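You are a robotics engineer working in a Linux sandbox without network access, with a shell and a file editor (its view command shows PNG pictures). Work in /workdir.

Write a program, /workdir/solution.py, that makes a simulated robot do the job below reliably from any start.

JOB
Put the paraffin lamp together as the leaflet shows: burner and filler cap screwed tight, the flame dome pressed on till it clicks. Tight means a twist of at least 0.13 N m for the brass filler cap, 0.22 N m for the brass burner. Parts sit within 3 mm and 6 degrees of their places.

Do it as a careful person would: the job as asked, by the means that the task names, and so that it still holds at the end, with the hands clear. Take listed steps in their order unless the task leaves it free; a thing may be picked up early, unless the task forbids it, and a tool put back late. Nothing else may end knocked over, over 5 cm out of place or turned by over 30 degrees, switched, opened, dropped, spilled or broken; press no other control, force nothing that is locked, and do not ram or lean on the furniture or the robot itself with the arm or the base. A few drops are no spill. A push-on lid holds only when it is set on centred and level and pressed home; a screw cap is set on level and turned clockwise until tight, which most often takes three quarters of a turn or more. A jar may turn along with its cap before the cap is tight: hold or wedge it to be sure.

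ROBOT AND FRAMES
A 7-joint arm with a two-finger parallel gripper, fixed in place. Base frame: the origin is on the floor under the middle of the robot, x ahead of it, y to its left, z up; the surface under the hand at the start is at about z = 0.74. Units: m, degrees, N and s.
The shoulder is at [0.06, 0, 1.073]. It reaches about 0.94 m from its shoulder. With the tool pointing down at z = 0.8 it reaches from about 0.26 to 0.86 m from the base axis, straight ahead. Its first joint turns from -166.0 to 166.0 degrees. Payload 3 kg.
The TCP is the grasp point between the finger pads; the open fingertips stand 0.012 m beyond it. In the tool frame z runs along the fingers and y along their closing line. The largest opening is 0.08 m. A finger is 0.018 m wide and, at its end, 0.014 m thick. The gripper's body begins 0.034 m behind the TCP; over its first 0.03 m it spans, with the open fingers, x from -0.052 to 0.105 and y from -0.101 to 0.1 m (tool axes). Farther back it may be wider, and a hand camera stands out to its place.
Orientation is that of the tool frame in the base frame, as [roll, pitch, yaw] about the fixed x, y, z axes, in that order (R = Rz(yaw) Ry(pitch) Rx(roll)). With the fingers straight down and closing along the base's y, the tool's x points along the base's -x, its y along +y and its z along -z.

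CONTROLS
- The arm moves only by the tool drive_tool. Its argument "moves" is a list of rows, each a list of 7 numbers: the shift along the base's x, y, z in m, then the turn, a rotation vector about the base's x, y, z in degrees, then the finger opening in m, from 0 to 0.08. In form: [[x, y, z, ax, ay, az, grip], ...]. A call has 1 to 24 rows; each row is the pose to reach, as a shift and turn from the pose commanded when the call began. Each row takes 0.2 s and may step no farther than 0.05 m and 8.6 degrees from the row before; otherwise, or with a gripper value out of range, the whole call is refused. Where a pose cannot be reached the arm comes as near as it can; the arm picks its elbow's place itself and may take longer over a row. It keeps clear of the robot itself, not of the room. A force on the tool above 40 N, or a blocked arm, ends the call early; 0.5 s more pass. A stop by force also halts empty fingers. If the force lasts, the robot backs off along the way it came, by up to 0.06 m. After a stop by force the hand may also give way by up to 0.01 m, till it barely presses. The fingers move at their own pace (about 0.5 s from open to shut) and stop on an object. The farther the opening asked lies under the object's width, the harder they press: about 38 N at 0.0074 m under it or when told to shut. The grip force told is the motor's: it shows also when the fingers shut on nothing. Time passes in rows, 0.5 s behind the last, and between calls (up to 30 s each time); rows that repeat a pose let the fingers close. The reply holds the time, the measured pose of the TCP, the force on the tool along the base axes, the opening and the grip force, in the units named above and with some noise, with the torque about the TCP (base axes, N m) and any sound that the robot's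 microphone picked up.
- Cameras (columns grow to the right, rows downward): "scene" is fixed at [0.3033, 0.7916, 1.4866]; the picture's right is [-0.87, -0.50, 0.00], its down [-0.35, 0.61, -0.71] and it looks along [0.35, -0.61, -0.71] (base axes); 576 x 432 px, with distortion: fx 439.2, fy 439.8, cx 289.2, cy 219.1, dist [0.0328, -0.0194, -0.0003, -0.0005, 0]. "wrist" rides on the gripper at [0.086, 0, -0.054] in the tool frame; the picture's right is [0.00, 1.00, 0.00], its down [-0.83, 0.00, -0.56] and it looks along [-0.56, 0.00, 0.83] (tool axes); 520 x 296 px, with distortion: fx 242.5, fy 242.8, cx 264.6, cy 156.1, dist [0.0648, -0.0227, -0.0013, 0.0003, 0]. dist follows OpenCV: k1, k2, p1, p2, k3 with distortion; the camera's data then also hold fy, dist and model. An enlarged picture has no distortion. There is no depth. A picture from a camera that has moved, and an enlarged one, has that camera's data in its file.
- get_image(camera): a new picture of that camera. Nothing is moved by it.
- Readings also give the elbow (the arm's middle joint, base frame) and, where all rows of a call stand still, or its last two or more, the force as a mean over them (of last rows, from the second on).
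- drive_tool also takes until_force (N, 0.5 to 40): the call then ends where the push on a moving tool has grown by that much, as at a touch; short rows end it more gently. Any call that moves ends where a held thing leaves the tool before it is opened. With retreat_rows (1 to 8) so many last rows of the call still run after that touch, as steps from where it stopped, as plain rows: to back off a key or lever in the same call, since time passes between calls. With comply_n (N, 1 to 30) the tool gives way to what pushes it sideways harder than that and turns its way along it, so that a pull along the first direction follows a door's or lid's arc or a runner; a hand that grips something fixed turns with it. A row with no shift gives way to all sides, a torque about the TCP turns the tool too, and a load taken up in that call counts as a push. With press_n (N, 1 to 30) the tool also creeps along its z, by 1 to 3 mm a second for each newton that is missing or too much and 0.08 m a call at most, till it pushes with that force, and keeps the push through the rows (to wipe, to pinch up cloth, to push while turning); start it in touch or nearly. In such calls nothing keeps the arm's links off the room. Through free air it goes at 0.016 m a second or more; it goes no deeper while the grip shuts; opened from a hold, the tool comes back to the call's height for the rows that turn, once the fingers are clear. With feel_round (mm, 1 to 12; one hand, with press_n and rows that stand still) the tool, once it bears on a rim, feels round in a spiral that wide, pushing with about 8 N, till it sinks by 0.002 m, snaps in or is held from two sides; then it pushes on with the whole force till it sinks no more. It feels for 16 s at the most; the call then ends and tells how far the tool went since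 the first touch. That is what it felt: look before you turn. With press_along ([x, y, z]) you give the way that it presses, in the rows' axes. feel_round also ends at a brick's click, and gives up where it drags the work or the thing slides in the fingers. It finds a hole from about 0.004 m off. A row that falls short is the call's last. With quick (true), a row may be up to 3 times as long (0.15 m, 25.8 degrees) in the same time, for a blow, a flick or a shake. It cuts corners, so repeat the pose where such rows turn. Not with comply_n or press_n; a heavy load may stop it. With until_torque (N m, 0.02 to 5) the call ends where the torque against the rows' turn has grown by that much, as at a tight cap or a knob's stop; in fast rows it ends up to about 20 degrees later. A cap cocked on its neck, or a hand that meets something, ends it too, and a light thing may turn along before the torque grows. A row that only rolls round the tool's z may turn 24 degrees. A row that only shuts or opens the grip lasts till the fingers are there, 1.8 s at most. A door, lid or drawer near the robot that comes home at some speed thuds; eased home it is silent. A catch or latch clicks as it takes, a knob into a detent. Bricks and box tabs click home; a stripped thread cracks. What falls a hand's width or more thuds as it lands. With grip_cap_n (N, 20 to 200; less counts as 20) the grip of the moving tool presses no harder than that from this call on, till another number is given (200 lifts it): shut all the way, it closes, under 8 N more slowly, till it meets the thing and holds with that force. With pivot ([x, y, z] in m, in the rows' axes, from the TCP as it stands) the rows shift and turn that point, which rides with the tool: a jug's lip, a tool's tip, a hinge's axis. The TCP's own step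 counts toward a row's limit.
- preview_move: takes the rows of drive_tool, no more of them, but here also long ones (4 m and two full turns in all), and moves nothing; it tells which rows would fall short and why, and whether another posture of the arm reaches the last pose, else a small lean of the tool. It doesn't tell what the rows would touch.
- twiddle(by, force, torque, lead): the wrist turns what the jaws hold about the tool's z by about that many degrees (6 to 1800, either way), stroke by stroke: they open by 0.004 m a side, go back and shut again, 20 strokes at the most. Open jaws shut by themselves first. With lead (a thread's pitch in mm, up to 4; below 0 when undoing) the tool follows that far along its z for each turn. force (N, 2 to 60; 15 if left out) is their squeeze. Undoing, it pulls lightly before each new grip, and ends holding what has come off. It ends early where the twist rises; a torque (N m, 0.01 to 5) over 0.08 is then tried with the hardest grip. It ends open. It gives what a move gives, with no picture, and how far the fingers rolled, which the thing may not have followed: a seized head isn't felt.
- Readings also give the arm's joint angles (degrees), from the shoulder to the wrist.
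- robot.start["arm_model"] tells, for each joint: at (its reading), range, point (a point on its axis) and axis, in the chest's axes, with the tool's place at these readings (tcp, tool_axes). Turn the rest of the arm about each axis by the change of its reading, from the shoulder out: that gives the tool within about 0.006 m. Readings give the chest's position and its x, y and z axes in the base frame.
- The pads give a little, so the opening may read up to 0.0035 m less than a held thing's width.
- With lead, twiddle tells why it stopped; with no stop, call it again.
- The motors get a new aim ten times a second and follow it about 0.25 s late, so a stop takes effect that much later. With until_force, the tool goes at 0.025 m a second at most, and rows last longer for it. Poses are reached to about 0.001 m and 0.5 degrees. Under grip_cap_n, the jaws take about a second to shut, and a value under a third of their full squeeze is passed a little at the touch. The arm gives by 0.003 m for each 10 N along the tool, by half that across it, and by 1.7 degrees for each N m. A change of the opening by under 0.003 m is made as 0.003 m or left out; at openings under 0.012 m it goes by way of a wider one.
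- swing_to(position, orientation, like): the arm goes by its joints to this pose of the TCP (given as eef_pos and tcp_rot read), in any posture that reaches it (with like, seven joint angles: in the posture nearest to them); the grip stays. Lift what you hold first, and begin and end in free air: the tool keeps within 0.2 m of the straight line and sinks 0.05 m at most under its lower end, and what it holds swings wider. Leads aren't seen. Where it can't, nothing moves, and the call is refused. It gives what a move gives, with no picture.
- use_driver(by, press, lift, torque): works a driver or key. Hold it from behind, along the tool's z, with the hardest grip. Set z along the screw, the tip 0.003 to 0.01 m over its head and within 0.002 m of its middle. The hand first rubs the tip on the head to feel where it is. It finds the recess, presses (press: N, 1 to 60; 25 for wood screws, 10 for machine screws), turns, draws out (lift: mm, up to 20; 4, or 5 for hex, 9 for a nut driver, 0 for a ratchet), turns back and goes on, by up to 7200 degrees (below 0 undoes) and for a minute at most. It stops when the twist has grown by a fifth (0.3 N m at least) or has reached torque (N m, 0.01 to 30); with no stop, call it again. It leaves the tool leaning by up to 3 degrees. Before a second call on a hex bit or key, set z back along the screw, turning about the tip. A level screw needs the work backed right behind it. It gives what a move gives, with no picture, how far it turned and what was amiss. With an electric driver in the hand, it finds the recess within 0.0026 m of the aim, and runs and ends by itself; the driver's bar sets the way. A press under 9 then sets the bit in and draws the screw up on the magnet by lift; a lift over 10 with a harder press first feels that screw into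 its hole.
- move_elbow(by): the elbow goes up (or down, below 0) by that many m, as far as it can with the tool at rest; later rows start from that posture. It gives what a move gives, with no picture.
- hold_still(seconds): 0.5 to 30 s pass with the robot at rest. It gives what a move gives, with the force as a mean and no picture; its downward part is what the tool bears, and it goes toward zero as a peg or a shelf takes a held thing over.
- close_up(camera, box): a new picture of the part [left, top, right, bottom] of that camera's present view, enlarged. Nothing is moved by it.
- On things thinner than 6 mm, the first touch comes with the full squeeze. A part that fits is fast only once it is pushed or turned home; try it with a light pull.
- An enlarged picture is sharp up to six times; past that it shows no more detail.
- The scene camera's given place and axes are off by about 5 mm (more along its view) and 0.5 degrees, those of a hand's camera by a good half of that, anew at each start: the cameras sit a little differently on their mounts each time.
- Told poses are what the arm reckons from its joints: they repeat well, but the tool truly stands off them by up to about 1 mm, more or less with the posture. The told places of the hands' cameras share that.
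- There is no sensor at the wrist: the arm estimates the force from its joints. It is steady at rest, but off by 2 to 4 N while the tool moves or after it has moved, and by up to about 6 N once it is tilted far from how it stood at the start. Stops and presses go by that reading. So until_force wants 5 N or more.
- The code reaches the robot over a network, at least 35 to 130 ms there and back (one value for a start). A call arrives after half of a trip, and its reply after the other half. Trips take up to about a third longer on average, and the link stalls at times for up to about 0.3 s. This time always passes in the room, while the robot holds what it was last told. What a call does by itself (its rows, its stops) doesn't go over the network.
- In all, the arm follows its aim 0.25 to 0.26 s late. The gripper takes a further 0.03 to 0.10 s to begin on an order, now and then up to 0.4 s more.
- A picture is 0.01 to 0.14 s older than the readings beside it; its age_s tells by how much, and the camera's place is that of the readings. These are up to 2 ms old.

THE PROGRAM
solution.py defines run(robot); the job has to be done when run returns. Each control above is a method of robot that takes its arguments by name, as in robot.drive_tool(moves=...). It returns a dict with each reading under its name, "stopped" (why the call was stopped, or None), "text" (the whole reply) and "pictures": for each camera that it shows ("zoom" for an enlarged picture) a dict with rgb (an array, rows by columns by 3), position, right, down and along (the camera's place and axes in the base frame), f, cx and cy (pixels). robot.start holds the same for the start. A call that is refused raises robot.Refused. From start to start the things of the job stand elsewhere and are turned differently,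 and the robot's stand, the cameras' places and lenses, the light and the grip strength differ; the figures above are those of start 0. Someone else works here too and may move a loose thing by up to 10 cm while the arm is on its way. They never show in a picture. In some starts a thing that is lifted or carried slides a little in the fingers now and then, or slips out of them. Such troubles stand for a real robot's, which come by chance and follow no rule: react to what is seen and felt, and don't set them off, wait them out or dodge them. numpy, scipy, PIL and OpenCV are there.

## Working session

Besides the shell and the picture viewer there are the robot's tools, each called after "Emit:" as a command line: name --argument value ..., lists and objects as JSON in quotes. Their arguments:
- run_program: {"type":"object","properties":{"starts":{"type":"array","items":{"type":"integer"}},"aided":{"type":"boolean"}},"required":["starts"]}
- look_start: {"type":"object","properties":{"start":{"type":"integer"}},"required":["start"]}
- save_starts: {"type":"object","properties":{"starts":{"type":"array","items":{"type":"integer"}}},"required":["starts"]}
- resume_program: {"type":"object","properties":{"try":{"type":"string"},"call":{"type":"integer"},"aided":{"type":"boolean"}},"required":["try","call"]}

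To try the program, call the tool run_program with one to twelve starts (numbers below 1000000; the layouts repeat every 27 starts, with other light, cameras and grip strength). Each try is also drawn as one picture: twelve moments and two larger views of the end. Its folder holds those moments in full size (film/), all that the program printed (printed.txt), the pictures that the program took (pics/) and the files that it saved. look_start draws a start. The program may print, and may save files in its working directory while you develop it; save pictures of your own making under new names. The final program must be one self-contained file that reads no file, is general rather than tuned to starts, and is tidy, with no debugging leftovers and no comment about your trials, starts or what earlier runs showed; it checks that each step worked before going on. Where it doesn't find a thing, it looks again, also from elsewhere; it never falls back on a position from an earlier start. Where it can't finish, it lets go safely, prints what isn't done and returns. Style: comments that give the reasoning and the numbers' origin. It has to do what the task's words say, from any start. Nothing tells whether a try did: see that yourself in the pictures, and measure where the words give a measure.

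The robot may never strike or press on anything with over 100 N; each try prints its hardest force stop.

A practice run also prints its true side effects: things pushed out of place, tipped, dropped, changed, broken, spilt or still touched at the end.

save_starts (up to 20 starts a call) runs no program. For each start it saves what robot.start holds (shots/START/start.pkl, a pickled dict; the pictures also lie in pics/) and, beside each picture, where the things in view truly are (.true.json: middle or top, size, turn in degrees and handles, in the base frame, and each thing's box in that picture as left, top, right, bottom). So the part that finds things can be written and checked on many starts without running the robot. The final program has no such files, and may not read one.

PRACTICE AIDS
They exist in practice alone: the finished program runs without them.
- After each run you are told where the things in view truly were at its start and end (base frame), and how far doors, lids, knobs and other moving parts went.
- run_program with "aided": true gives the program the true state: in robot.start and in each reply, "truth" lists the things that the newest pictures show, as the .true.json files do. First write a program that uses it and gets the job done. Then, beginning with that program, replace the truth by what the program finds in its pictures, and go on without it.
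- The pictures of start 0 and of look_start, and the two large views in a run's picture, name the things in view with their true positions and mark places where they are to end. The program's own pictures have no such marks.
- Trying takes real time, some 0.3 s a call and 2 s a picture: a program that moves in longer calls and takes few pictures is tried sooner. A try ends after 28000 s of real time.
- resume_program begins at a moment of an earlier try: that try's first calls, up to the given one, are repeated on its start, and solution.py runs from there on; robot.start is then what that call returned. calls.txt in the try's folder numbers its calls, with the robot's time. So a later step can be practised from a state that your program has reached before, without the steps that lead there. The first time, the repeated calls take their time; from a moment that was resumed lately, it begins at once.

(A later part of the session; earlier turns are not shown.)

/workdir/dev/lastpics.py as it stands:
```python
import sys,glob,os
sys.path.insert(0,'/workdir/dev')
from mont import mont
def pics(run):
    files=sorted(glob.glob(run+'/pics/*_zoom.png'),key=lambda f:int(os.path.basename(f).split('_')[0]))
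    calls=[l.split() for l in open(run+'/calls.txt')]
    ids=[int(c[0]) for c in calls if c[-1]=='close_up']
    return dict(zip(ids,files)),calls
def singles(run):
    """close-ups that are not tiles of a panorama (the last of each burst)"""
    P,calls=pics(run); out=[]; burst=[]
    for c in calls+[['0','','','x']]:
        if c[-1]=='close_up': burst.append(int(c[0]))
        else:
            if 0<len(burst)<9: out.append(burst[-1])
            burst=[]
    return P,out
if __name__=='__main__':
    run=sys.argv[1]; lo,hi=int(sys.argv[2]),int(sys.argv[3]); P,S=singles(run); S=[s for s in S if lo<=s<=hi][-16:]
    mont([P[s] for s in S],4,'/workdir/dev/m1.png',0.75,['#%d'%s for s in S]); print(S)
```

View /workdir/dev/m1.png

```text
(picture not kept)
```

```bash
cd /workdir; wc -l src/*; cat src/f_job.py | sed -n 1,420p
```

```text
  375 src/a_shapes.py
  234 src/b_arm.py
  320 src/c_vision.py
  209 src/d_find.py
  119 src/e_plan.py
  620 src/f_job.py
 1877 total

# ---------------------------------------------------------------------------------------------
# The job

LEVEL = np.zeros(3)  # no yaw and no lean
HOVER = 0.025        # a part is carried this far over what it is to be put on


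class Job:
    def __init__(self, robot):
        self.robot = robot
        self.kit = Kit()
        self.arm = Arm(robot)
        self.eyes = Eyes(robot, self.arm)
        self.finder = Finder(self.kit, self.arm.linkage)
        self.planner = Planner(self.arm, self.kit)
        self.seen = None  # the held part's pose in the tool frame, as a free fit gives it
        # The work lies around the point at which the scene camera looks.
        scene = Eyes.told(self.eyes.lenses["scene"])
        self.bearing = self.arm.linkage.polar(
            scene.p + scene.axis * (TABLE - scene.p[2]) / scene.axis[2])[0]

    # Looking

    def travel(self, goal):
        self.arm.unwind()
        if not self.arm.follow(self.planner.route(goal)):
            raise Trouble(f"the arm was stopped on its way ({self.arm.reply['stopped']})")
        self.arm.trim()
        self.arm.lift_elbow()

    def rise(self, bearing, radius=0.45):
        """Goes to where the hand is clear of everything and its camera overlooks the table."""
        self.travel(np.r_[self.arm.linkage.place(bearing, radius, TABLE + 0.42), bearing, 0, 12])

    def survey(self):
        """Finds all things from above, or checks that they are still where they were."""
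        kit, finder = self.kit, self.finder
        missing = [part for part in kit.all if part is kit.tank or not part.on_lamp]
        views = []
        for again, (radius, offsets) in enumerate(((0.45, (-30, 0, 30)), (0.58, (-42, -14, 14, 42)),
                                                   (0.36, (-60, -20, 20, 60)))):
            nearer_end = self.arm.linkage.polar(self.arm.tool.p)[0] > self.bearing
            for offset in sorted(offsets, reverse=nearer_end):
                self.rise(self.bearing + offset, radius)
                views.append(self.eyes.panorama())
            latest = views[-len(offsets):]
            within = 2.0 if again else 0.2  # things are moved by 0.1 m at most, but they may roll
            # A fallen part comes last: it is told by the edges that nothing else explains.
            for part in sorted(missing, key=lambda part: part.fell):
                if part is kit.tank:
                    found = finder.find_lamp(latest, within)
                elif part is kit.leaflet:
                    found = kit.tank.pose and finder.find(part, [self.eyes.take("scene")], within)
                else:
                    found = not part.fell and finder.find(part, latest, within)
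                    if not found and (part.fell or again and kit.tank.pose and part in kit.order):
                        # In the end even a faint lead is worth a close look.
                        enough = 0.3 if again + part.fell > 1 else finder.FAIR
                        found = finder.find(part, latest, within, True, enough)
                        part.fell = part.fell or found
                if found or part in (kit.block, kit.board) or part is kit.leaflet and part.pose:
                    missing.remove(part)
            if not missing:
                break
        for part in missing:
            if part is not kit.leaflet and part.pose is None:
                raise Trouble(f"the {part.name} was not found")
        return views

    def viewpoint(self, part, target, distance, bearing=0, tilt=0, slant=(0, 0)):
        """Brings the wrist camera to look at the target, as near as can be to the way asked.

        bearing is the hand's yaw from the arm's, tilt its lean, slant the target's angle off the
        middle of the picture.
        """
        wanted = self.arm.linkage.polar(target)[0] + bearing
        yaw, lean, extra = grid(self.planner.yaws(target, 20), [-30, -20, -10, 0, 10, 20],
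                                [0, 0.02, 0.05, 0.1, 0.16]).T
        stances = np.c_[np.zeros((len(yaw), 3)), yaw, 0 * yaw, lean]
        sight = self.eyes.mount.out(turn([*slant, 0])[:, 2] * (distance + extra[:, None]))
        stances[:, :3] = target - np.einsum("nij,nj->ni", attitude(stances), sight)
        hidden = self.planner.hidden(stances, self.eyes.mount.p, part.marks, part)
        cost = abs(yaw - wanted) / 40 + abs(lean + tilt) / 15 + extra / 0.04 + 4 * hidden
        stance = self.planner.choose(stances, cost, OPEN, least=0.012)
        if stance is None:
            raise Trouble(f"the camera cannot be brought to look at the {part.name}")
        self.travel(stance)

    def calibrate(self):
        """Looks at the tank's two necks from all sides to find how the wrist camera sits."""
        tank, necks = self.kit.tank, [self.kit.neck, self.kit.filler]
        views = []
        for bearing, tilt, distance, slant in (
                (0, -20, 0.25, (0, 0)), (-90, 0, 0.15, (0, 20)), (-90, 0, 0.125, (-16, 0)),
                (0, 20, 0.15, (0, 0)), (90, 0, 0.15, (0, 20)), (90, 0, 0.125, (-16, 0)),
                (180, 0, 0.15, (0, 0))):
            self.viewpoint(necks[0], necks[0].middle, distance, bearing, tilt, slant)
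            views.append(self.eyes.zoom(tank.pose.out(Shape.ring(0.07, 0.08, 12)[0]), 0.012))
            views += [self.eyes.zoom(neck.skin, 0.016) for neck in necks]
        share = self.eyes.calibrate([tank, *necks], views)
        dbg('calibrated %.2f' % share, mm(self.eyes.mount.p - self.eyes.told_mount.p), Rotation.from_matrix((self.eyes.told_mount.inverse() * self.eyes.mount).R).as_rotvec(degrees=True) * 10, mm(tank.pose.p), mm(necks[0].pose.p), mm(necks[1].pose.p), tru(tank))
        if share < 0.7:
            self.eyes.mount = self.eyes.told_mount
            raise Trouble("the pictures of the tank do not agree")

    def locate(self, part):
        """Takes a close look at the part from two sides."""
        views = []
        middle = 20 + 60 * (len(part.missed) % 3)  # other sides after a look that failed
        nearer = 1 if self.arm.aim[3] > self.arm.linkage.polar(part.middle)[0] + middle else -1
        for side in (nearer, -nearer):
            self.viewpoint(part, part.middle, 0.17 + part.shape.reach, middle + 45 * side)
            views.append(self.eyes.zoom(part.skin, 0.025 + 0.4 * part.shape.reach * part.fell))
        if not self.finder.study(part, views):
            part.missed.append(part.middle)
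            part.fell = part.fell or len(part.missed) > 1
            raise Trouble(f"the {part.name} is not where it was")

    def measure(self, part, within, steady=False):
        """Measures the place of a part whose height and tilt are known; gives the picture.

        One slanting picture mixes up height and distance. If the part should have been steady,
        a small change along the line of sight is put down mostly to its height, which the two
        close views give half as well as its place.
        """
        view = self.eyes.zoom(part.skin, within + 3 * MM)
        level, others = [within, within, 0, 0, 0, 0], self.kit.placed(but=part)
        if len(view.outline(part.shape, part.pose, others)[0]) < 40:  # a neighbour hides it
            dbg('hidden', part.name)
            return view
        pose, share = fit(part.shape, part.pose, Pose(part.middle), [view], level, level, others)
        change, sight = pose.p - part.pose.p, part.middle - view.camera.p
        if steady and np.linalg.norm(change) < 1.5 * MM:
            weighed = sight * [1, 1, 0.25]
            pose.p -= sight * (weighed @ change) / (weighed @ sight)
        dbg('measure', part.name, mm(pose.p), 'moved', mm(change), 'share %.2f' % share, tru(part))
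        if share < 0.45:
            raise Trouble(f"the {part.name} is not where it was")
        part.pose = pose
        return view

    # Holding

    @staticmethod
    def holds(part, pose, yaws, leans, low):
        """Stances that put the pads on the part in that pose, from that far over its foot on."""
        yaw, lean, side = grid(yaws, leans, sorted({-part.side, part.side})).T
        stances = np.c_[np.zeros((len(yaw), 3)), yaw, 0 * yaw, lean]
        R = attitude(stances)
        extent = lambda way: PAD * np.abs(way @ R[..., ::2]).sum(1)  # of a pad, from its middle
        pads = pose.p + pose.axis * (low + extent(pose.axis))[:, None]
        pads += R[..., 1] * side[:, None]
        ground = pose.out(part.shape.skin)[:, 2].min()
        pads[:, 2] = np.maximum(pads[:, 2], ground + 0.4 * MM + extent(UP))
        stances[:, :3] = pads - R @ PAD_MIDDLE
        return stances

    def crosswise(self, pose, turned=0):
        """The yaws at which the closing line is square to a tilted axis, or turned from there."""
        allowed = self.planner.yaws(pose.p)
        yaws = np.degrees(np.arctan2(pose.axis[1], pose.axis[0])) + turned + span(540, 180)
        return yaws[(yaws > allowed[0] - 25) & (yaws < allowed[-1] + 25)]

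    def grasps(self, part):
        """Stances in which the part can be gripped by its usual band, and their costs."""
        pose = part.pose
        yaws = self.crosswise(pose) if 4 < pose.tilt < 172 else self.planner.yaws(pose.p)
        leans = [0, 4, -4, 8, -8, 13, -13, 19, 25, 32, 40]
        if pose.tilt > 45:
            leans += [-19, -24] + [50, 60, 70] * (part is self.kit.shade)  # clear of its belly
        elif part is self.kit.shade:  # the chimney will pass through it, beside the hand
            leans = [60]
        stances = self.holds(part, pose, yaws, leans, part.low)
        if pose.tilt > 45:
            # To stand it up, the hand can lean far only to the side that lifts its camera.
            axis = DOWN @ (pose.axis @ attitude(stances)).T
            needed = np.degrees(np.arctan2(-axis[0], axis[2]))
            return stances, np.abs(needed - 20) / 10 + 8 * (needed < -35)
        # The same lean has to reach over the lamp, even if the part slides down by 20 mm.
        over = Pose(self.kit.tank.pose.p + UP * (part.entry + HOVER + 0.02))
        later = self.planner.yaws(over.p)
        gaps, strain = self.planner.rate(self.holds(part, over, later, leans, part.low), OPEN, part)
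        strain = np.where(gaps > 0, strain, 6).reshape(len(later), -1).min(0)
        per_lean = 1 / 4 if part.shape.height < 0.01 else 1 / 12  # a leaning pad misses a thin part
        return stances, np.abs(stances[:, 5]) * per_lean + np.tile(strain, len(yaws))

    def grips(self, part):
        """Ways to grip the part, the best first: stances, costs, width to span, width to pinch."""
        shape, pose = part.shape, part.pose
        widest = part.width if pose.tilt < 4 or part.side else 2 * shape.radius
        usual = self.grasps(part)
        yield *usual, widest + 0.014, part.width
        yield *usual, widest + 0.007, part.width
        if abs(pose.tilt - 90) < 30 and not part.side:
            # Where it lies hemmed in, any grip will do to bring it out: along it, or by its ends.
            lows = np.arange(-4 * MM, shape.height - 0.012, 3 * MM)
            for low in sorted(lows, key=lambda low: abs(low + PAD - shape.height / 2)):
                stances = self.holds(part, pose, self.crosswise(pose), [0, 8, -8], low)
                yield (stances, np.abs(stances[:, 5]) / 8,
                       shape.width(low - 4 * MM, low + 2 * PAD + 4 * MM) + 0.007,
                       shape.width(low + 2 * MM, low + 2 * PAD - 2 * MM))
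            ends = np.ptp(shape.skin @ (unit(pose.axis * [1, 1, 0]) @ pose.R))
            stances = self.holds(part, pose, self.crosswise(pose, 90), [0, 8, -8], shape.height / 2)
            yield stances, np.abs(stances[:, 5]) / 8, ends + 0.005, shape.height

    def pick(self, part):
        """Lifts the part and finds how it sits in the fingers; False if the hand has no room."""
        arm, upright = self.arm, part.pose.tilt < 4
        if upright:
            part.pose = Pose(part.pose.p)
        clear = np.ptp(part.skin[:, 2]) - part.low * upright + 0.008
        for stances, cost, opening, width in self.grips(part):
            cost = cost + 8 * self.planner.hidden(stances, self.eyes.mount.p, part.marks, part)
            for yaw in part.tried:  # what went wrong then may have had to do with the way in
                cost += 0.5 * (abs(stances[:, 3] - yaw) < 25)
            opening = min(opening, OPEN)
            stance = self.planner.choose(stances, cost, opening, clear + 0.032, but=part)
            if stance is not None and width < opening - 4 * MM:
                break
        else:
            return False
        dbg('grasp', part.name, mm(stance), 'opening %.0f width %.0f' % (opening * 1000, width * 1000))
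        part.tried.append(stance[3])
        offset = stance - np.r_[part.pose.p, LEVEL]
        self.travel(raised(stance, clear + 0.032))
        self.measure(part, 4 * MM, steady=True)
        stance = offset + np.r_[part.pose.p, LEVEL]
        arm.grip = opening
        arm.go(raised(stance, clear), 0.015)
        arm.trim()
        if not arm.feel(raised(stance, 4 * MM), 5 * MM, 8):
            raise Trouble(f"the fingers met something over the {part.name}")
        if part.low < MM and upright:
            # A washer is too thin to trust the pictures for its height: the tips feel for it.
            # Beside the narrow rails of the board they find no ground, and go back up.
            touched = not arm.feel(raised(stance, -3 * MM), 0.7 * MM, 5)
            dbg('touch', touched, mm(arm.stance - stance))
            if arm.stance[2] > stance[2] + 3 * MM:
                raise Trouble(f"the fingers did not come down beside the {part.name}")
            stance[2] = (arm.stance if touched else stance)[2] + 0.3 * MM
            arm.go(stance)
        elif not arm.feel(stance):
            arm.go(raised(arm.aim, 0.5 * MM))
        if upright:
            self.measure(part, MM, steady=True)
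        arm.fingers(width - part.squeeze)
        dbg('gripped', arm.opening * 1000, arm.reply['gripper_force'], mm(arm.stance - stance))
        if upright:  # the pads shift it as they close, the wide ring by several millimetres
            view = self.measure(part, 8 * MM)
        else:  # the pads may have turned it
            view = self.eyes.zoom(part.skin, 5 * MM)
            part.pose = self.finder.judge(part, part.pose, [view], 3 * MM, (12, 12, 0))[1]
        arm.held, arm.in_hand, stood = part, view.tool.inverse() * part.pose, part.pose.p[2]
        self.seen = self.fit_held(view, arm.in_hand)[0]
        dbg('in hand', mm(arm.in_hand.p), 'seen', mm(self.seen.p - arm.in_hand.p), swing(arm.in_hand.axis, self.seen.axis))
        if not arm.go(raised(arm.aim, 0.03), 0.012):
            raise Trouble(f"the {part.name} could not be lifted ({arm.reply['stopped']})")
        arm.trim()
        arm.heard.clear()
        part.worked, part.fast, part.fell, part.missed = 0, False, not upright, []
        gripped = arm.in_hand
        self.check_held()
        if arm.in_hand.p[2] > gripped.p[2] + PAD:  # by half a pad: little of it is still held
            arm.feel(raised(arm.aim, max(-0.03, stood - part.pose.p[2] - MM)))
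            self.let_go(0.06)
            raise Trouble(f"the {part.name} slid down in the fingers")
        return True

    def fit_held(self, view, guess, shift=0.0, twist=0.0, free=1.0):
        """Flat pads let a part slide along them and turn about the closing line, little else."""
        part = self.arm.held
        pose, share = fit(part.shape, view.tool * guess, view.tool * Pose(PAD_MIDDLE), [view],
                          free * np.array([2 * MM, 0.5 * MM, 2 * MM, 1, 3, 0]),
                          [shift, 0, shift, 0, twist, 0], self.kit.placed(but=part))
        return view.tool.inverse() * pose, share

    def check_held(self):
        """Looks at the part in the fingers and takes note if it has slid; tells if it has."""
        arm, part = self.arm, self.arm.held
        view = self.eyes.zoom(part.skin, 8 * MM)
        unmoved = self.fit_held(view, self.seen, free=0)[1]
        fits = [self.fit_held(view, self.seen, shift * MM, twist)
                for shift, twist in ((0, 0), (3, 5), (10, 20))]
        # A long slide goes the way the part's weight pulls, and bares more of its outline.
        fits += [self.fit_held(view, Pose(-arm.tool.R[2] * way) * self.seen, 3 * MM, 3)
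                 for way in np.arange(6, 31, 6) * MM]
        seen, share = max(fits, key=lambda result: result[1])
        change = seen * self.seen.inverse()
        dbg('held', part.name, mm(seen.p - self.seen.p), swing(self.seen.axis, seen.axis), 'share %.2f was %.2f' % (share, unmoved), 'o %.1f' % (arm.opening * 1000), mm(part.middle[:2]), '%.1f' % (part.pose.p[2] * 1000), tru(part))
        if share < 0.45:
            raise Trouble(f"the {part.name} is no longer seen in the fingers")
        # Other fits are often nearly as good, so only a clearly better one counts.
        if share < unmoved + 0.15:
            return False
        dbg('SLID')
        self.seen, arm.in_hand = seen, change * arm.in_hand
        part.pose = arm.tool * arm.in_hand
        return True

    def upright(self, foot, yaws):
        """Stances that hold the part upright with its foot at that point."""
        stances = np.zeros((len(yaws), 6))
        stances[:, 3], stances[:, 4:] = yaws, swing(DOWN @ self.arm.in_hand.axis, UP)[:2]
        stances[:, :3] = foot - attitude(stances) @ self.arm.in_hand.p
        return stances

    def let_go(self, lift):
        arm = self.arm
        arm.held = arm.in_hand = None
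        arm.fingers(arm.opening + 7 * MM)
        arm.go(raised(arm.aim, lift), 0.015)
        arm.trim()
        arm.fingers(OPEN)

    def set_down(self):
        """Stands the held part on the table, as nearly upright as the hand can lean."""
        arm, part = self.arm, self.arm.held
        spot = self.planner.free_spot(part.middle)
        level = self.upright(spot, [0])[0, 4:]
        leans = np.vstack([grid([0], span(85, 5)), level])
        stances = np.array([np.r_[spot, yaw, lean]
                            for yaw in self.planner.yaws(spot, 30) for lean in leans])
        R = attitude(stances)
        stances[:, :2] -= (R @ arm.in_hand.out(part.shape.middle))[:, :2]
        depth = -(R[:, 2] @ arm.in_hand.out(part.shape.skin).T).min(1)
        body = -(R[:, 2] @ box_skin(hand_boxes(OPEN)[4:]).T).min(1)
        fall = np.maximum(0, body + 3 * MM - depth)  # a hand that leans far meets the table first
        stances[:, 2] += depth + fall
        # It tips onto its foot if its middle is well over it. If it was upside down, it can only
        # be laid on its side this time.
        tilt = np.degrees(np.arccos(np.clip(R[:, 2] @ arm.in_hand.axis, -1, 1)))
        topples = (tilt > 0.6 * part.shape.tipping) | (fall > 0.02)
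        cost = fall / 0.008 + tilt / 20 + 6 * topples + 12 * (tilt > 92)
        stance = self.planner.choose(stances, cost, arm.opening + 7 * MM, 0.04)
        if stance is None:
            raise Trouble(f"there is no room to set the {part.name} down")
        dbg('set down', part.name, mm(stance))
        self.travel(raised(stance, 0.04))
        if arm.feel(raised(stance, 6 * MM), 4 * MM, 8):
            arm.feel(raised(stance, -2 * MM))
        part.fell = part.fell or part.pose.tilt > 4
        dbg('released', 'tilt %.1f' % part.pose.tilt, 'over %.1f' % ((part.skin[:, 2].min() - TABLE) * 1000), tru(part))
        part.pose = Pose(part.pose.p - UP * (part.skin[:, 2].min() - TABLE), part.pose.R)
        self.let_go(0.06)

    def set_aside(self, other, part):
        """Takes the other part out of the way of one that the hand cannot get at."""
        other.on_lamp = False
        self.locate(other)
        if not self.pick(other):
            raise Trouble(f"the hand has no room to grip the {part.name}")
        part.fell = True  # it may have rested on the other one
        self.set_down()

    def make_room(self, part):
        """Sets aside the loose part that is nearest, if it is within half the hand's width."""
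        loose = [other for other in self.kit.to_do() if other is not part]
        gaps = [other.gap(part.skin).min() for other in loose]
        if min(gaps, default=1) > 0.1:
            raise Trouble(f"the hand has no room to grip the {part.name}")
        self.set_aside(loose[np.argmin(gaps)], part)

    def free_hand(self):
        """After a trouble: sets down what is still held and lifts the open hand clear."""
        arm, part = self.arm, self.arm.held
        if part:
            try:
                self.check_held()
            except Trouble:
                part.fell = True
                if arm.opening < arm.grip + 2 * MM:  # nothing keeps the fingers apart
                    self.let_go(0.06)
                    return part.drop()
            lamp = max(other.skin[:, 2].max() for other in self.kit.placed() if other.on_lamp)
            if np.linalg.norm((part.middle - self.kit.tank.middle)[:2]) < 0.08:
                arm.go(raised(arm.aim, max(0, lamp + 0.02 - part.skin[:, 2].min())), 0.006)
            return self.set_down()
        self.let_go(0.06 if arm.stance[2] < TABLE + 0.3 else 0)

    # Fitting

    def place(self, part):
        """Lowers the held part onto its seat and lets go."""
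        arm, kit = self.arm, self.kit
        base, depth = kit.base[part], part.entry - part.seat
        # The wick tube would meet the palm before the cork washer is down; it falls the last bit.
        end = 4 * MM if part is kit.cork else part.proud - MM
        stances = self.upright(kit.seat_of(part) + UP * end, self.planner.yaws(base.pose.p))
        mid_wrist = np.abs(stances[:, 3] - arm.linkage.polar(base.pose.p)[0] - 45)
        stance = self.planner.choose(stances, mid_wrist / 300, arm.opening + 7 * MM, depth + HOVER)
        if stance is None:
            raise Trouble(f"the hand has no room to put the {part.name} on")
        over = lambda height: self.upright(kit.seat_of(part) + UP * height, stance[3:4])[0]
        self.travel(over(depth + HOVER))
        self.check_held()
        self.measure(base, 6 * MM)
        # Each fit is looked at once more just before it is entered.
        for height in (depth + 4 * MM, 16 * MM)[:1 + (depth > 0.035)]:
            for _ in range(3):
                if not arm.feel(over(height), 5 * MM, 8):
                    raise Trouble(f"the {part.name} met something on its way down")
                arm.trim()
                if not self.check_held():
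                    break
        dbg('over', mm(arm.stance - arm.aim), tru(part), tru(base))
        short = lambda: arm.stance[2] - over(max(end, part.proud))[2] > 2 * MM
        if not arm.feel(over(end), 1.5 * MM) and short():
            dbg('short', mm(arm.stance - over(0)), arm.reply['force'], tru(part))
            self.check_held()  # it may be down already, having slid in the fingers
        if short():
            arm.feel_round(8)
            if short():
                part.fell = True  # it may have been taken the wrong way up
                raise Trouble(f"the {part.name} did not go down")
        dbg('down', mm(arm.stance - over(0)), arm.reply['force'], tru(part))
        part.pose = Pose(kit.seat_of(part) + UP * part.proud)
        self.let_go(max(part.entry - part.seat, part.shape.height) - part.low + 0.02)

    def hover(self, part, opening):
```

```bash
cd /workdir; python dev/lastpics.py runs/048_start120 283 440; sed -n 420,620p src/f_job.py
```

```text
[284, 287, 290, 294, 296, 299, 340, 343, 382, 385, 425, 428]
    def hover(self, part, opening):
        """Brings the fingers over a part on its neck; gives the stance that presses it home."""
        over = self.kit.seat_of(part) + UP * (part.shape.height + TIP + 0.02)
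        yaws = self.planner.yaws(over)
        stances = np.c_[np.tile(over, (len(yaws), 1)), yaws, np.zeros((len(yaws), 2))]
        # If it is askew, one finger is to meet its high side.
        cost = 10 * abs(attitude(stances)[..., 0] @ part.pose.axis)
        stance = self.planner.choose(stances, cost, opening)
        if stance is None:
            raise Trouble(f"the hand has no room to press the {part.name}")
        self.arm.fingers(opening)
        self.travel(stance)
        return raised(stance, -0.02)

    def push_down(self, part):
        """A washer that hangs on its neck goes down under the fingertips, one on each side."""
        home = self.hover(part, 2 * part.shape.start[:, 0].min() + 2.5 * MM)
        self.arm.feel(raised(home, MM), 1.5 * MM, 10)
        dbg('pushed', mm(self.arm.stance - home), self.arm.reply['force'], tru(part))
        part.pose = Pose(self.kit.seat_of(part))
        self.let_go(0.055)

    def straddle(self, part, width, low):
        """Lowers the open fingers beside the part, their tips that low over its foot.

        Gives the yaws between which they can turn there, the high one first.
        """
        arm, opening = self.arm, width + 8 * MM
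        place = np.r_[part.pose.p[:2], self.kit.seat_of(part)[2] + low + TIP]
        start, end = self.planner.sweep(place, opening + 6 * MM, part)
        dbg('sweep', start, end)
        at = lambda height: np.r_[part.pose.p + UP * (height + TIP), start, 0, 0]
        self.travel(at(part.shape.height + 0.03))
        self.measure(part, 3 * MM, steady=True)
        arm.grip = opening
        arm.go(at(part.shape.height + 6 * MM), 0.01)
        if not arm.feel(at(low), 3 * MM, 8):
            raise Trouble(f"the fingers met something beside the {part.name}")
        return start, end

    def screw(self, part):
        """Runs the part down its thread, which takes three turns, and tightens it."""
        arm, kit = self.arm, self.kit
        seat = kit.seat_of(part)[2]
        # At first it rests on the start of the thread; later the pictures tell to 1 mm.
        left = np.clip(part.pose.p[2] - seat + MM, 0, part.proud) if part.worked else part.proud
        part.pose = Pose(part.pose.p)
        low = part.low + 3 * MM  # tips that brush the burner's shoulder would wind it back
        start, end = self.straddle(part, part.width, low)
        part.worked += 1
        angle = left / part.proud * 1080 + 60
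        count = int(angle / (start - end)) + 1
        for done in np.arange(count) / count:
            part.pose = Pose(np.r_[part.pose.p[:2], seat + left * (1 - done)])
            # A light grip slips at the end of the thread before it can drag the tank along.
            self.regrip(part, low, end + angle / count, part.width - 4 * MM)
            arm.press(5, [arm.aim] * 3 + list(arm.rolls(end)))
            dbg('stroke', angle / count, mm(arm.stance - arm.aim), arm.reply['force'], arm.reply['gripper_force'], tru(part), tru(self.kit.tank))
            arm.fingers(part.width + 8 * MM)
        part.pose = Pose(np.r_[part.pose.p[:2], seat])
        checkpoint(self, 'down ' + part.name)
        width, low = 2 * part.shape.radius, 6 * MM
        if width > part.width + MM:  # the burner's wide body gives more leverage than its neck
            arm.go(raised(arm.aim, 0.02), 0.01)
            start, end = self.straddle(part, width, low)
        for _ in range(3):
            self.regrip(part, low, min(start, end + 40), width - 0.01)
            part.fast = self.tighten(1.25 * (0.13 if part is kit.cap else 0.22))
            dbg('tightened', part.fast, tru(part), tru(self.kit.tank))
            arm.fingers(width + 8 * MM)
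            dbg('opened', tru(part), tru(self.kit.tank))
            if part.fast:
                break
        self.let_go(0.055)

    def regrip(self, part, low, yaw, opening):
        """Winds the open fingers back to that yaw and shuts them on the part."""
        arm = self.arm
        arm.go(np.r_[part.pose.p + UP * (low + TIP), arm.aim[3], 0, 0], 0.01)
        arm.send(arm.rolls(yaw))
        arm.fingers(opening)

    def tighten(self, torque):
        """Turns on with the hardest grip until the pads slip; tells if that twist was felt.

        The arm only estimates the twist, so the turn goes on after it is felt. With a friction of
        0.4, even a 22 N grip passes 0.22 N m to the cap and 0.37 N m to the burner before it slips.
        """
        arm = self.arm
        end = arm.aim[3] - 30
        arm.send([raised(arm.aim, -2.5 * MM)])  # 8 N on the tank, lest it turn along
        pressed = arm.aim
        dbg('pressed', arm.reply['force'], arm.reply['moment'][2], arm.reply['gripper_force'])
        felt = "torque" in str(arm.send(arm.rolls(end, 3), until_torque=torque)["stopped"])
        dbg('felt', arm.reply['stopped'], arm.stance[3] - pressed[3], arm.reply['force'], arm.reply['moment'][2], tru(self.kit.cap), tru(self.kit.burner), tru(self.kit.tank))
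        turned = np.arange(arm.aim[3], max(arm.aim[3] - 22, end - 5), -3)
        arm.send([np.r_[pressed[:3], yaw, pressed[4:]] for yaw in turned])
        dbg('slipped', mm(arm.stance - pressed), arm.reply['force'], arm.reply['moment'][2])
        return felt

    def click(self, part):
        """Presses the dome home with the shut fingers. A push fit takes 25 N at the most."""
        arm = self.arm
        clicked = lambda: any("snap" in sound or "click" in sound for sound in arm.heard)
        home = self.hover(part, 0)
        part.worked += 1
        for force in (28, 35):
            if not clicked():
                arm.go(raised(home, 5 * MM), 0.01)
                # The arm gives by 0.3 mm for each newton, so the rows lead on well under the top.
                arm.send([raised(home, z) for z in np.linspace(4, -14, 19) * MM], until_force=force)
                dbg('pressed', mm(arm.stance - home), arm.reply['force'])
        self.let_go(0.04)
        if not clicked():
            self.locate(part)
        part.fast = clicked() or self.kit.off_seat(part, part.pose)[1] < 0.8 * MM

    def fit_part(self, part):
        """One round for a part: looks where it is and does what comes next. Tells if it is done."""
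        kit = self.kit
        # What has fallen between the ring's spokes is hard to see, and cannot be gripped there.
        covers = kit.covers(part)
        unseen = covers and part.fell and len(part.missed) > 1
        if not unseen:
            self.locate(part)
        beside, over = kit.off_seat(part, part.pose)
        sunk = covers and part.skin[:, 2].min() < kit.ring.pose.p[2] - 2 * MM
        if unseen or sunk and beside < kit.ring.shape.radius:
            self.set_aside(covers[0], part)
            return False
        hangs = part in (kit.red, kit.cork) and beside < 4 * MM and over < 0.016
        if hangs and not kit.sits(part, part.pose):
            self.push_down(part)
            self.locate(part)
        due = part is kit.to_do()[0]
        if not (due and kit.sits(part, part.pose)):
            upright = part.pose.tilt < 4
            if not self.pick(part):
                self.make_room(part)
            elif upright and due:
                self.place(part)
            else:
                self.set_down()
                return not due  # what had to come off goes back on first
            return False
        kit.drag_lamp(part)
        # The pictures give its height to about 1 mm; a second try leaves more to the feel.
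        if part.proud and not (part.fast and over < (1.2 if part.worked < 2 else 2.5) * MM):
            self.click(part) if part is kit.dome else self.screw(part)
            return False
        part.pose = Pose(np.r_[part.pose.p[:2], kit.seat_of(part)[2]])
        part.on_lamp, part.fell = True, False
        return True

    def persist(self, step, *args):
        """Repeats a step until it is done; after a trouble, frees the hand and looks anew."""
        lost = False
        for _ in range(12):
            try:
                if lost:
                    self.free_hand()
                    self.survey()
                    lost = False
                if step(*args) is not False:
                    return
            except (Trouble, self.robot.Refused) as trouble:
                print(f"Looking again: {trouble}.")
                lost = True
        raise Trouble("it went wrong too often")

    def assemble(self):
        kit = self.kit
        if not restore(self):
            views = self.survey()
            self.persist(self.calibrate)
            for view in views:  # the same pictures tell more now that the camera's place is known
                view.camera = view.tool * self.eyes.mount
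            for part in kit.order + [kit.block, kit.board]:
                self.finder.find(part, views, 0.2)
            self.finder.usual = self.finder.clutter(views[:3])
        for _ in range(2 * len(kit.order)):  # some parts may have to be fitted more than once
            checkpoint(self, kit.to_do()[0].name)
            self.persist(self.fit_part, kit.to_do()[0])
            if not kit.to_do():
                return
        raise Trouble("parts had to come off too often")


def run(robot):
    job = Job(robot)
    try:
        job.assemble()
        print("The lamp is put together.")
    except Exception as trouble:  # whatever it was, the hand has to let go safely
        left = ", ".join(part.name for part in job.kit.to_do())
        print(f"Stopped: {trouble}. Not done: {left}.")
    try:
        job.free_hand()
        job.rise(job.bearing)
    except (Trouble, robot.Refused) as trouble:
        print(f"The hand could not be parked: {trouble}.")
```

View /workdir/dev/m1.png

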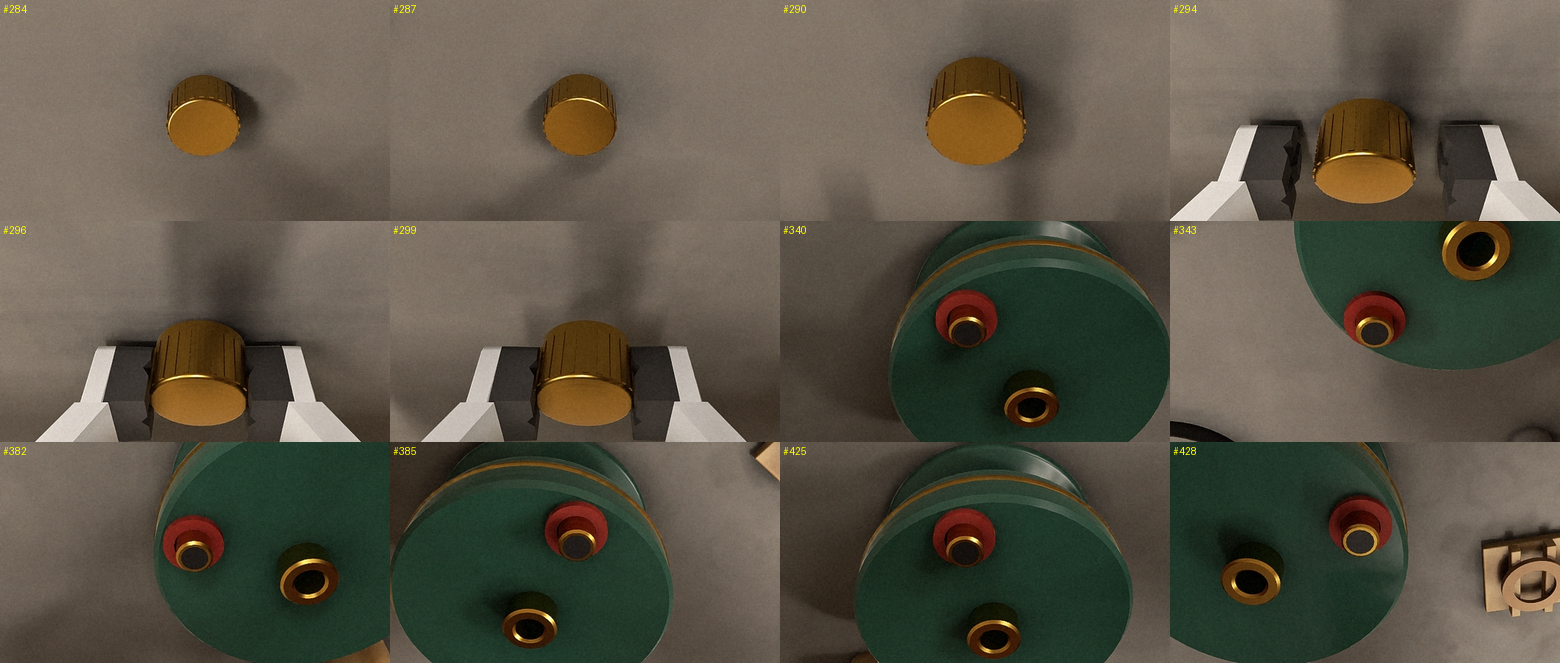

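```bash
cd /workdir; cat src/d_find.py src/e_plan.py
```

```text
# ---------------------------------------------------------------------------------------------
# Finding

def best_of(leads):
    return max(leads, key=lambda lead: lead[0], default=(0.0, None))


class Finder:
    """Finds things by combing the table with their outlines. A lead is a score and a pose."""

    # A score is about the share of the outline that lies on edges; chance gives under half.
    SURE = 0.6   # a thing in plain view
    FAIR = 0.45  # enough for a thing in shadow or partly hidden, if nothing suits better
    CELL = 0.06  # an outline is drawn once for a square this wide

    def __init__(self, kit, linkage):
        self.kit, self.linkage = kit, linkage
        self.table = self.points(0.01, 0.25, 0.97)
        self.usual = 0  # the clutter on the table before anything was touched

    def points(self, spacing, near, far):
        """Points on the table within these distances of the shoulder."""
        points = grid(span(far + 0.1, spacing), span(far + 0.1, spacing), [TABLE])
        distance = self.linkage.polar(points)[1]
        return points[(distance > near) & (distance < far)]

    def clutter(self, views, but=None):
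        """For each point of the table: how rich it is in edges that no known thing explains."""
        others = self.kit.placed(but)
        edges, free = sum(view.clutter(self.table + 0.01 * UP, others) for view in views)
        return edges / (free + 0.5)

    def judge(self, part, pose, views, shift, turns=(0, 0, 0)):
        """The lead for the part after fitting it within that shift and those turns of the pose."""
        shape, others = part.shape, self.kit.placed(but=part)
        pose, share = fit(shape, pose, Pose(pose.out(shape.middle), pose.R), views,
                          [3 * MM] * 3 + list(turns), [shift, shift, 0, *turns], others)
        unchanged = np.zeros((1, 6))
        along = [scan(shape, pose, pose, view, unchanged, 1.5 / view.scale(pose.p), others)[0]
                 for view in views]
        score = np.sqrt(share * max(0, *along))
        middle = pose.out(shape.middle)
        if part in self.kit.order and self.kit.off_seat(part, pose)[0] > 0.012:
            score *= all(other.fell or other.gap(middle) > 0 for other in others)  # not inside one
        if not self.kit.sits(part, pose):  # there it is half hidden and mirrors the tank's green
            seen = min(1, 1.2 * max(view.cover(shape, pose, others) for view in views))
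            score *= np.sqrt(seen) * max(view.likeness(part, pose, others) for view in views)
        return score, pose

    def rests(self, part, tumbled):
        """Ways in which the thing may stand, with its middle over the origin."""
        kit, shape = self.kit, part.shape
        if part is kit.board:
            return [Pose(UP * 4 * MM, turn(UP * yaw)) for yaw in range(0, 180, 6)]
        if part is kit.leaflet:  # an A3 sheet that leans back
            facing = self.linkage.polar(kit.tank.pose.p)[0] + span(45, 5)
            return [Pose(UP * 0.131, turn(UP * yaw) @ turn([0, -58, 0])) for yaw in facing]
        if part is kit.cork and not tumbled:  # on the table, or on its board
            return [Pose(UP * 0), Pose(UP * 14 * MM)]
        ways = [(0, 0)]
        if tumbled:  # upside down, on its side, or leaning on something
            yaws = range(0, 360, 30 if shape.reach < 0.025 else 15)
            ways += [(180, 0), *grid(shape.lies or [60], yaws), *grid([30], yaws[::2])]
        turns = [turn(UP * yaw) @ turn([0, tilt, 0]) for tilt, yaw in ways]
        return [Pose(np.r_[-R[:2] @ shape.middle, -(shape.skin @ R[2]).min()], R) for R in turns]

    def spots(self, part, within):
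        """The cells of the table within that distance of the thing's last place."""
        kit = self.kit
        spots = self.points(self.CELL, *((0.7, 1.2) if part is kit.leaflet else (0.25, 0.97)))
        if part is kit.board and part.pose is None:  # it carries the cork washer
            part, within = kit.cork, 0.02
        if part.pose is not None:
            spots = spots[np.linalg.norm((spots - part.middle)[:, :2], axis=1) < within + self.CELL]
        return spots

    @staticmethod
    def odds(part, places):
        """From 1 down: how likely the thing has got to these places from its last known one."""
        if part.pose is None:
            return 1
        return 1 / (1 + (np.linalg.norm((places - part.middle)[..., :2], axis=-1) / 0.6) ** 2)

    def suspects(self, part, views):
        """The cells where a fallen part may lie: where new edges show, and on the lamp."""
        kit, spots = self.kit, self.spots(part, 2.0)
        if part.pose is None:  # it has lain so from the outset
            return spots
        new = np.maximum(0, self.clutter(views, but=part) - 1.5 * self.usual - 0.01)
        distance = np.linalg.norm(spots[:, None] - self.table[new > 0], axis=2)
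        amount = np.exp(-(distance / (part.shape.reach + 0.02)) ** 2) @ new[new > 0]
        amount *= self.odds(part, spots)
        heights = [kit.filler.seat] + [kit.holder.seat] * kit.ring.on_lamp
        tops = kit.tank.pose.p + grid([-0.03, 0.03], [-0.03, 0.03], heights)
        dbg('suspects', [(mm(spots[k, :2]), round(amount[k], 1)) for k in np.argsort(-amount)[:4]])
        best = np.argsort(-amount)[:12]
        return np.vstack([spots[best[amount[best] > amount.max() / 4]], tops])

    def comb(self, part, view, spots, tumbled):
        """The five best leads that one view gives for the part around these spots."""
        shape, others = part.shape, self.kit.placed(but=part)
        rests = self.rests(part, tumbled)
        step = 3 * MM if len(rests) < 3 else max(4 * MM, shape.reach / 25)
        shifts = grid(span(self.CELL / 2, step), span(self.CELL / 2, step), *[[0]] * 4)
        leads = []
        for spot, rest in itertools.product(spots[view.inside(view.project(spots), -30)], rests):
            pose = Pose(spot + rest.p, rest.R)
            score = scan(shape, pose, Pose(pose.p), view, shifts, step)
            leads.append((score.max(), Pose(pose.p + shifts[score.argmax(), :3], rest.R)))
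        leads = sorted(leads, key=lambda lead: -lead[0])[:40 + len(leads) // 20]
        leads.sort(key=lambda lead: -lead[0] * view.likeness(part, lead[1])
                   * view.cover(shape, lead[1], others) ** 0.5)
        turns = (0, 0, 3) if isinstance(shape, Slab) else (15 * tumbled, 15 * tumbled, 0)
        leads = [self.judge(part, pose, [view], step, turns) for _, pose in leads[:5]]
        return sorted(leads, key=lambda lead: -lead[0])

    def find(self, part, views, within, tumbled=False, enough=FAIR):
        """Looks for the thing where it was, then elsewhere; tells if it has been found."""
        def best(leads):
            rated = []
            for score, pose in leads:
                middle = pose.out(part.shape.middle)
                if any(np.linalg.norm(middle - place) < 0.02 for place in part.missed):
                    score *= 0.75
                rated.append((score * self.odds(part, middle), (score, pose)))
            return best_of(rated)[1] or (0.0, None)

        places = [part.pose] if part.pose else []
        if part.fell and self.kit.base[part].on_lamp:  # it may have fallen onto its seat
            places.append(Pose(self.kit.seat_of(part) + UP * part.proud))
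        leads = [self.judge(part, pose, [view], 12 * MM) for pose in places for view in views]
        if best(leads)[0] < self.SURE and not tumbled:
            spots = self.spots(part, within)
            leads += [lead for view in views for lead in self.comb(part, view, spots, False)]
        elif best(leads)[0] < self.SURE:
            # Among so many poses, a lead only counts if the other views bear it out.
            spots = self.suspects(part, views)
            found = [lead for view in views for lead in self.comb(part, view, spots, True)]
            found.sort(key=lambda lead: -lead[0])
            leads += [self.judge(part, pose, views, 3 * MM, (8, 8, 0)) for _, pose in found[:6]]
        score, pose = best(leads)
        dbg('find', part.name, '%.2f' % score, None if pose is None else (mm(pose.p), round(pose.tilt)), tru(part))
        if score > enough:
            sunk = max(0, TABLE - pose.out(part.shape.skin)[:, 2].min())
            part.pose = Pose(pose.p + UP * sunk, pose.R)
        return score > enough

    def find_lamp(self, views, within):
        """Finds the tank, and how it is turned: its filler neck stands 53 mm from its axis."""
        kit, tank = self.kit, self.kit.tank
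        riders = {part: part.pose for part in kit.all[1:]
                  if part.on_lamp or part.pose and kit.sits(part, part.pose)}
        floor = TABLE if tank.pose is None else tank.pose.p[2]
        for part in riders:
            part.pose = None  # they go wherever the tank has gone
        found = self.find(tank, views, within)
        if found:
            top = kit.cap if kit.cap.on_lamp else kit.filler
            ways, scores = Shape.ring(53 * MM, top.seat, 120)[0], 0
            for view in views:
                pose = self.judge(tank, tank.pose, [view], 12 * MM)[1]
                scores += scan(top.shape, pose, Pose(pose.p), view, np.c_[ways, 0 * ways], 2 * MM)
            tank.pose = Pose(np.r_[tank.pose.p[:2], floor])
            for part, pose in riders.items():
                aside = ways[scores.argmax(), :2] * (part in (kit.filler, kit.red, kit.cap))
                height = pose.p[2] if pose else floor + part.seat
                riders[part] = Pose(np.r_[tank.pose.p[:2] + aside, height])
            dbg('filler', mm(riders[kit.filler].p), np.sort(scores)[[-1, -8]] * 100)
        for part, pose in riders.items():
            part.pose = pose
        return found

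    def settle(self, part, pose, views):
        """The lead after fitting place, height and tilt to close views from two sides."""
        shape, others = part.shape, self.kit.placed(but=part)
        middle = pose.out(shape.middle)
        first = max(views, key=lambda view: view.cover(shape, pose, others))
        # One picture fixes the line of sight on which it lies, the other the place on that line.
        sight = Pose(middle, turn(swing(UP, unit(first.camera.p - middle))))
        for pictures, search in (([first], [0.022, 0.022, 0]), (views, [2 * MM, 2 * MM, 0.025])):
            pose = fit(shape, pose, sight, pictures, [3 * MM] * 3 + [0] * 3, search + [0] * 3,
                       others)[0]
        return self.judge(part, pose, views, 1.5 * MM, (15, 15, 0))

    def study(self, part, views):
        """Finds how the part stands from two close views; tells if it is there."""
        shape = part.shape
        leads = [best_of([self.judge(part, part.pose, views, 1.5 * MM, (5, 5, 0)),
                          self.settle(part, part.pose, views)])]
        if leads[0][0] < self.SURE or part.fell and not self.kit.sits(part, leads[0][1]):
            spot = np.r_[part.middle[:2], max(TABLE, part.skin[:, 2].min())]
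            poses = [pose for view in views
                     for _, pose in self.comb(part, view, spot[None], True)[:3]]
            flip = Pose(2 * shape.middle, turn([180, 0, 0]))
            leads += [self.settle(part, pose, views) for pose in poses]
            leads += [self.settle(part, best_of(leads)[1] * flip, views)]
            # A pose that explains more edges wins: a cap's top would also fit over its mouth.
            others = self.kit.placed(but=part)
            count = lambda pose: sum(len(view.outline(shape, pose, others)[0]) for view in views)
            leads = [max(leads, key=lambda lead: (lead[0] - 0.25) * count(lead[1]))]
            if leads[0][1].tilt > 90 and part in (self.kit.red, self.kit.cork):
                leads = [(leads[0][0], leads[0][1] * flip)]  # a washer has no wrong side
        score, pose = leads[0]
        dbg('study', part.name, '%.2f' % score, mm(pose.p), 'moved', mm(pose.p - part.pose.p), 'tilt %.1f' % pose.tilt, tru(part))
        there = score > (0.42 if shape.glass else 0.5)  # glass shows only faint edges
        if there:
            part.pose = pose
        return there

# ---------------------------------------------------------------------------------------------
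# Planning

class Planner:
    """Chooses stances and paths that the arm reaches and that keep it clear of the things."""

    def __init__(self, arm, kit):
        self.arm, self.kit, self.linkage = arm, kit, arm.linkage

    def gap(self, points, but=None):
        """Distance of the points from the nearest thing."""
        gap = np.full(points.shape[:-1], 1.0, np.float32)
        for part in self.kit.placed(but=self.arm.held):
            if part is not but:
                gap = np.minimum(gap, part.gap(points))
        return gap

    def rate(self, stances, opening, but=None, load=True):
        """For each stance: the least gap of hand, load and arm (-1 if out of reach), and a strain.

        The fingers may come near the table and the part `but`; load tells if the held part counts.
        """
        angles, joints, met = self.linkage.solve(stances)
        gaps = np.full(len(stances), -1.0)
        if met.any():
            R, p = attitude(stances[met]).transpose(0, 2, 1), stances[met, None, :3]
            fingers, body = ((box_skin(boxes) @ R + p).astype(np.float32)
                             for boxes in np.split(hand_boxes(opening), [4]))
            found = [self.gap(fingers, but), self.gap(body), body[..., 2] - TABLE]
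            if load and self.arm.held:
                found.append(self.gap(self.arm.in_hand.out(self.arm.held.shape.skin) @ R + p))
            # The forearm and the wrist, as balls of 0.07 m.
            elbow, wrist = joints[met, 3:4], joints[met, 5:6]
            flange = joints[met, 6:7] - 0.08 * R[:, 2:]
            forearm = elbow + np.linspace(0, 1, 7)[:, None] * (wrist - elbow)
            balls = np.concatenate([forearm, (wrist + flange) / 2, flange], 1)
            found += [self.gap(balls) - 0.07, balls[..., 2] - TABLE - 0.07]
            gaps[met] = np.concatenate(found, 1).min(1)
        # An elbow or wrist that is nearly straight, or a joint near its end, is less free.
        strain = [50 - angles[:, 3], 35 - angles[:, 5], 25 - self.linkage.spare(angles)]
        return gaps, np.maximum(0, strain).sum(0) / 17

    def hidden(self, stances, eye, marks, part):
        """For each stance: the share of the part's marks that other things hide from the eye."""
        sights = (stances[:, :3] + attitude(stances) @ eye)[:, None] - marks
        points = marks + np.linspace(0.1, 1, 16)[:, None, None, None] * sights
        return (self.gap(points, but=part) == 0).any(0).mean(1)

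    def yaws(self, place, step=10):
        """The yaws that the wrist's last joint allows there."""
        return self.linkage.polar(place)[0] + np.arange(-110, 201, step)

    def choose(self, stances, cost, opening, lift=0, but=None, least=2 * MM):
        """The cheapest stance that is clear, also when raised by lift, or None.

        Stances to which the hand is let down are rated 4 mm higher: it may end in touch.
        """
        gaps, strain = self.rate(raised(stances, min(lift, 4 * MM)), opening, but, load=not lift)
        cost = cost + strain + 4 * np.maximum(0, 1 - gaps / 0.02) ** 2
        cost += np.abs(stances[:, 3] - self.arm.aim[3]) / 600
        usable = np.flatnonzero(gaps > least)
        if len(usable) and lift:
            usable = usable[self.rate(raised(stances[usable], lift), opening)[0] > least]
        return stances[usable[cost[usable].argmin()]] if len(usable) else None

    def sweep(self, place, opening, part):
        """The widest range of yaws, high end first, through which the tool can roll there."""
        yaws = self.yaws(place, 5)[::-1]
        stances = np.c_[np.tile(place, (len(yaws), 1)), yaws, np.zeros((len(yaws), 2))]
        clear = self.rate(raised(stances, 4 * MM), opening, part)[0] > 3 * MM
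        runs = [yaws[list(run)] for free, run in
                itertools.groupby(range(len(yaws)), clear.__getitem__) if free]
        run = max(runs, key=len, default=[])
        if len(run) < 8:
            raise Trouble(f"the hand has no room to turn the {part.name}")
        return run[0], run[-1]

    def free_spot(self, near):
        """Bare table near that point, between the lamp's bearing and the middle of the reach."""
        bearing, radius = grid(self.linkage.polar(self.kit.tank.pose.p)[0] + span(30, 2),
                               np.arange(0.42, 0.67, 0.02)).T
        spots = self.linkage.place(bearing, radius, TABLE)
        crowding = np.maximum(0, 0.13 - self.gap(spots))  # room for the hand's half width
        return spots[np.argmin(10 * crowding + np.linalg.norm(spots - near, axis=1))]

    def route(self, goal):
        """A path to the goal: up, around the shoulder at the lowest clear height, and down."""
        start, opening = self.arm.aim, max(self.arm.grip, self.arm.opening)
        (a0, a1), (r0, r1) = self.linkage.polar(np.array([start, goal]))
        distance = np.linalg.norm(goal[:2] - start[:2])
        turning = abs(goal[3] - start[3]) + np.abs([start[4:], goal[4:]]).sum()
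        share = np.linspace(0, 1, 2 + int(distance / 0.025 + turning / 12))
        yaws = np.clip([start[3] - a0, goal[3] - a1], -100, 190) + [a0, a1]
        detour = np.array([start[3:], [yaws[0], 0, 0], [yaws[1], 0, 0], goal[3:]]).T
        lowest = min(start[2], goal[2])
        if distance > 0.15 and not self.arm.held:  # over the chimney, even if it has been moved
            lowest = max(lowest, TABLE + 0.18)
        best = None
        # Far out, a hand that is high or leaning is out of reach unless it is drawn in first.
        # Close in, it may have to be set upright for the turn, lest the wrist flip.
        extras = np.r_[np.arange(0, 0.33, 0.02), max(start[2], goal[2], lowest) - lowest]
        ways = grid(extras, [0, 0.04, 0.1, 0.2], [0, 0.3])
        for extra, inward, upright in sorted(ways, key=sum):
            path = start + share[:, None] * (goal - start)
            if upright:
                path[:, 3:] = np.transpose([np.interp(3 * share, range(4), a) for a in detour])
            radius = r0 + share * (r1 - r0)
            radius -= np.clip(radius - 0.4, 0, inward) * np.minimum(1, 3 * np.sin(np.pi * share))
            path[:, :3] = self.linkage.place(a0 + share * (a1 - a0), radius,
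                                             np.maximum(path[:, 2], lowest + extra))
            gap = self.rate(path, opening)[0].min()
            if best is None or gap > best[0] + MM:
                best = gap, path
            if gap > 0.022:
                break
        if best[0] < 2 * MM:
            raise Trouble("there is no clear way for the arm")
        return np.vstack([best[1], goal])
```

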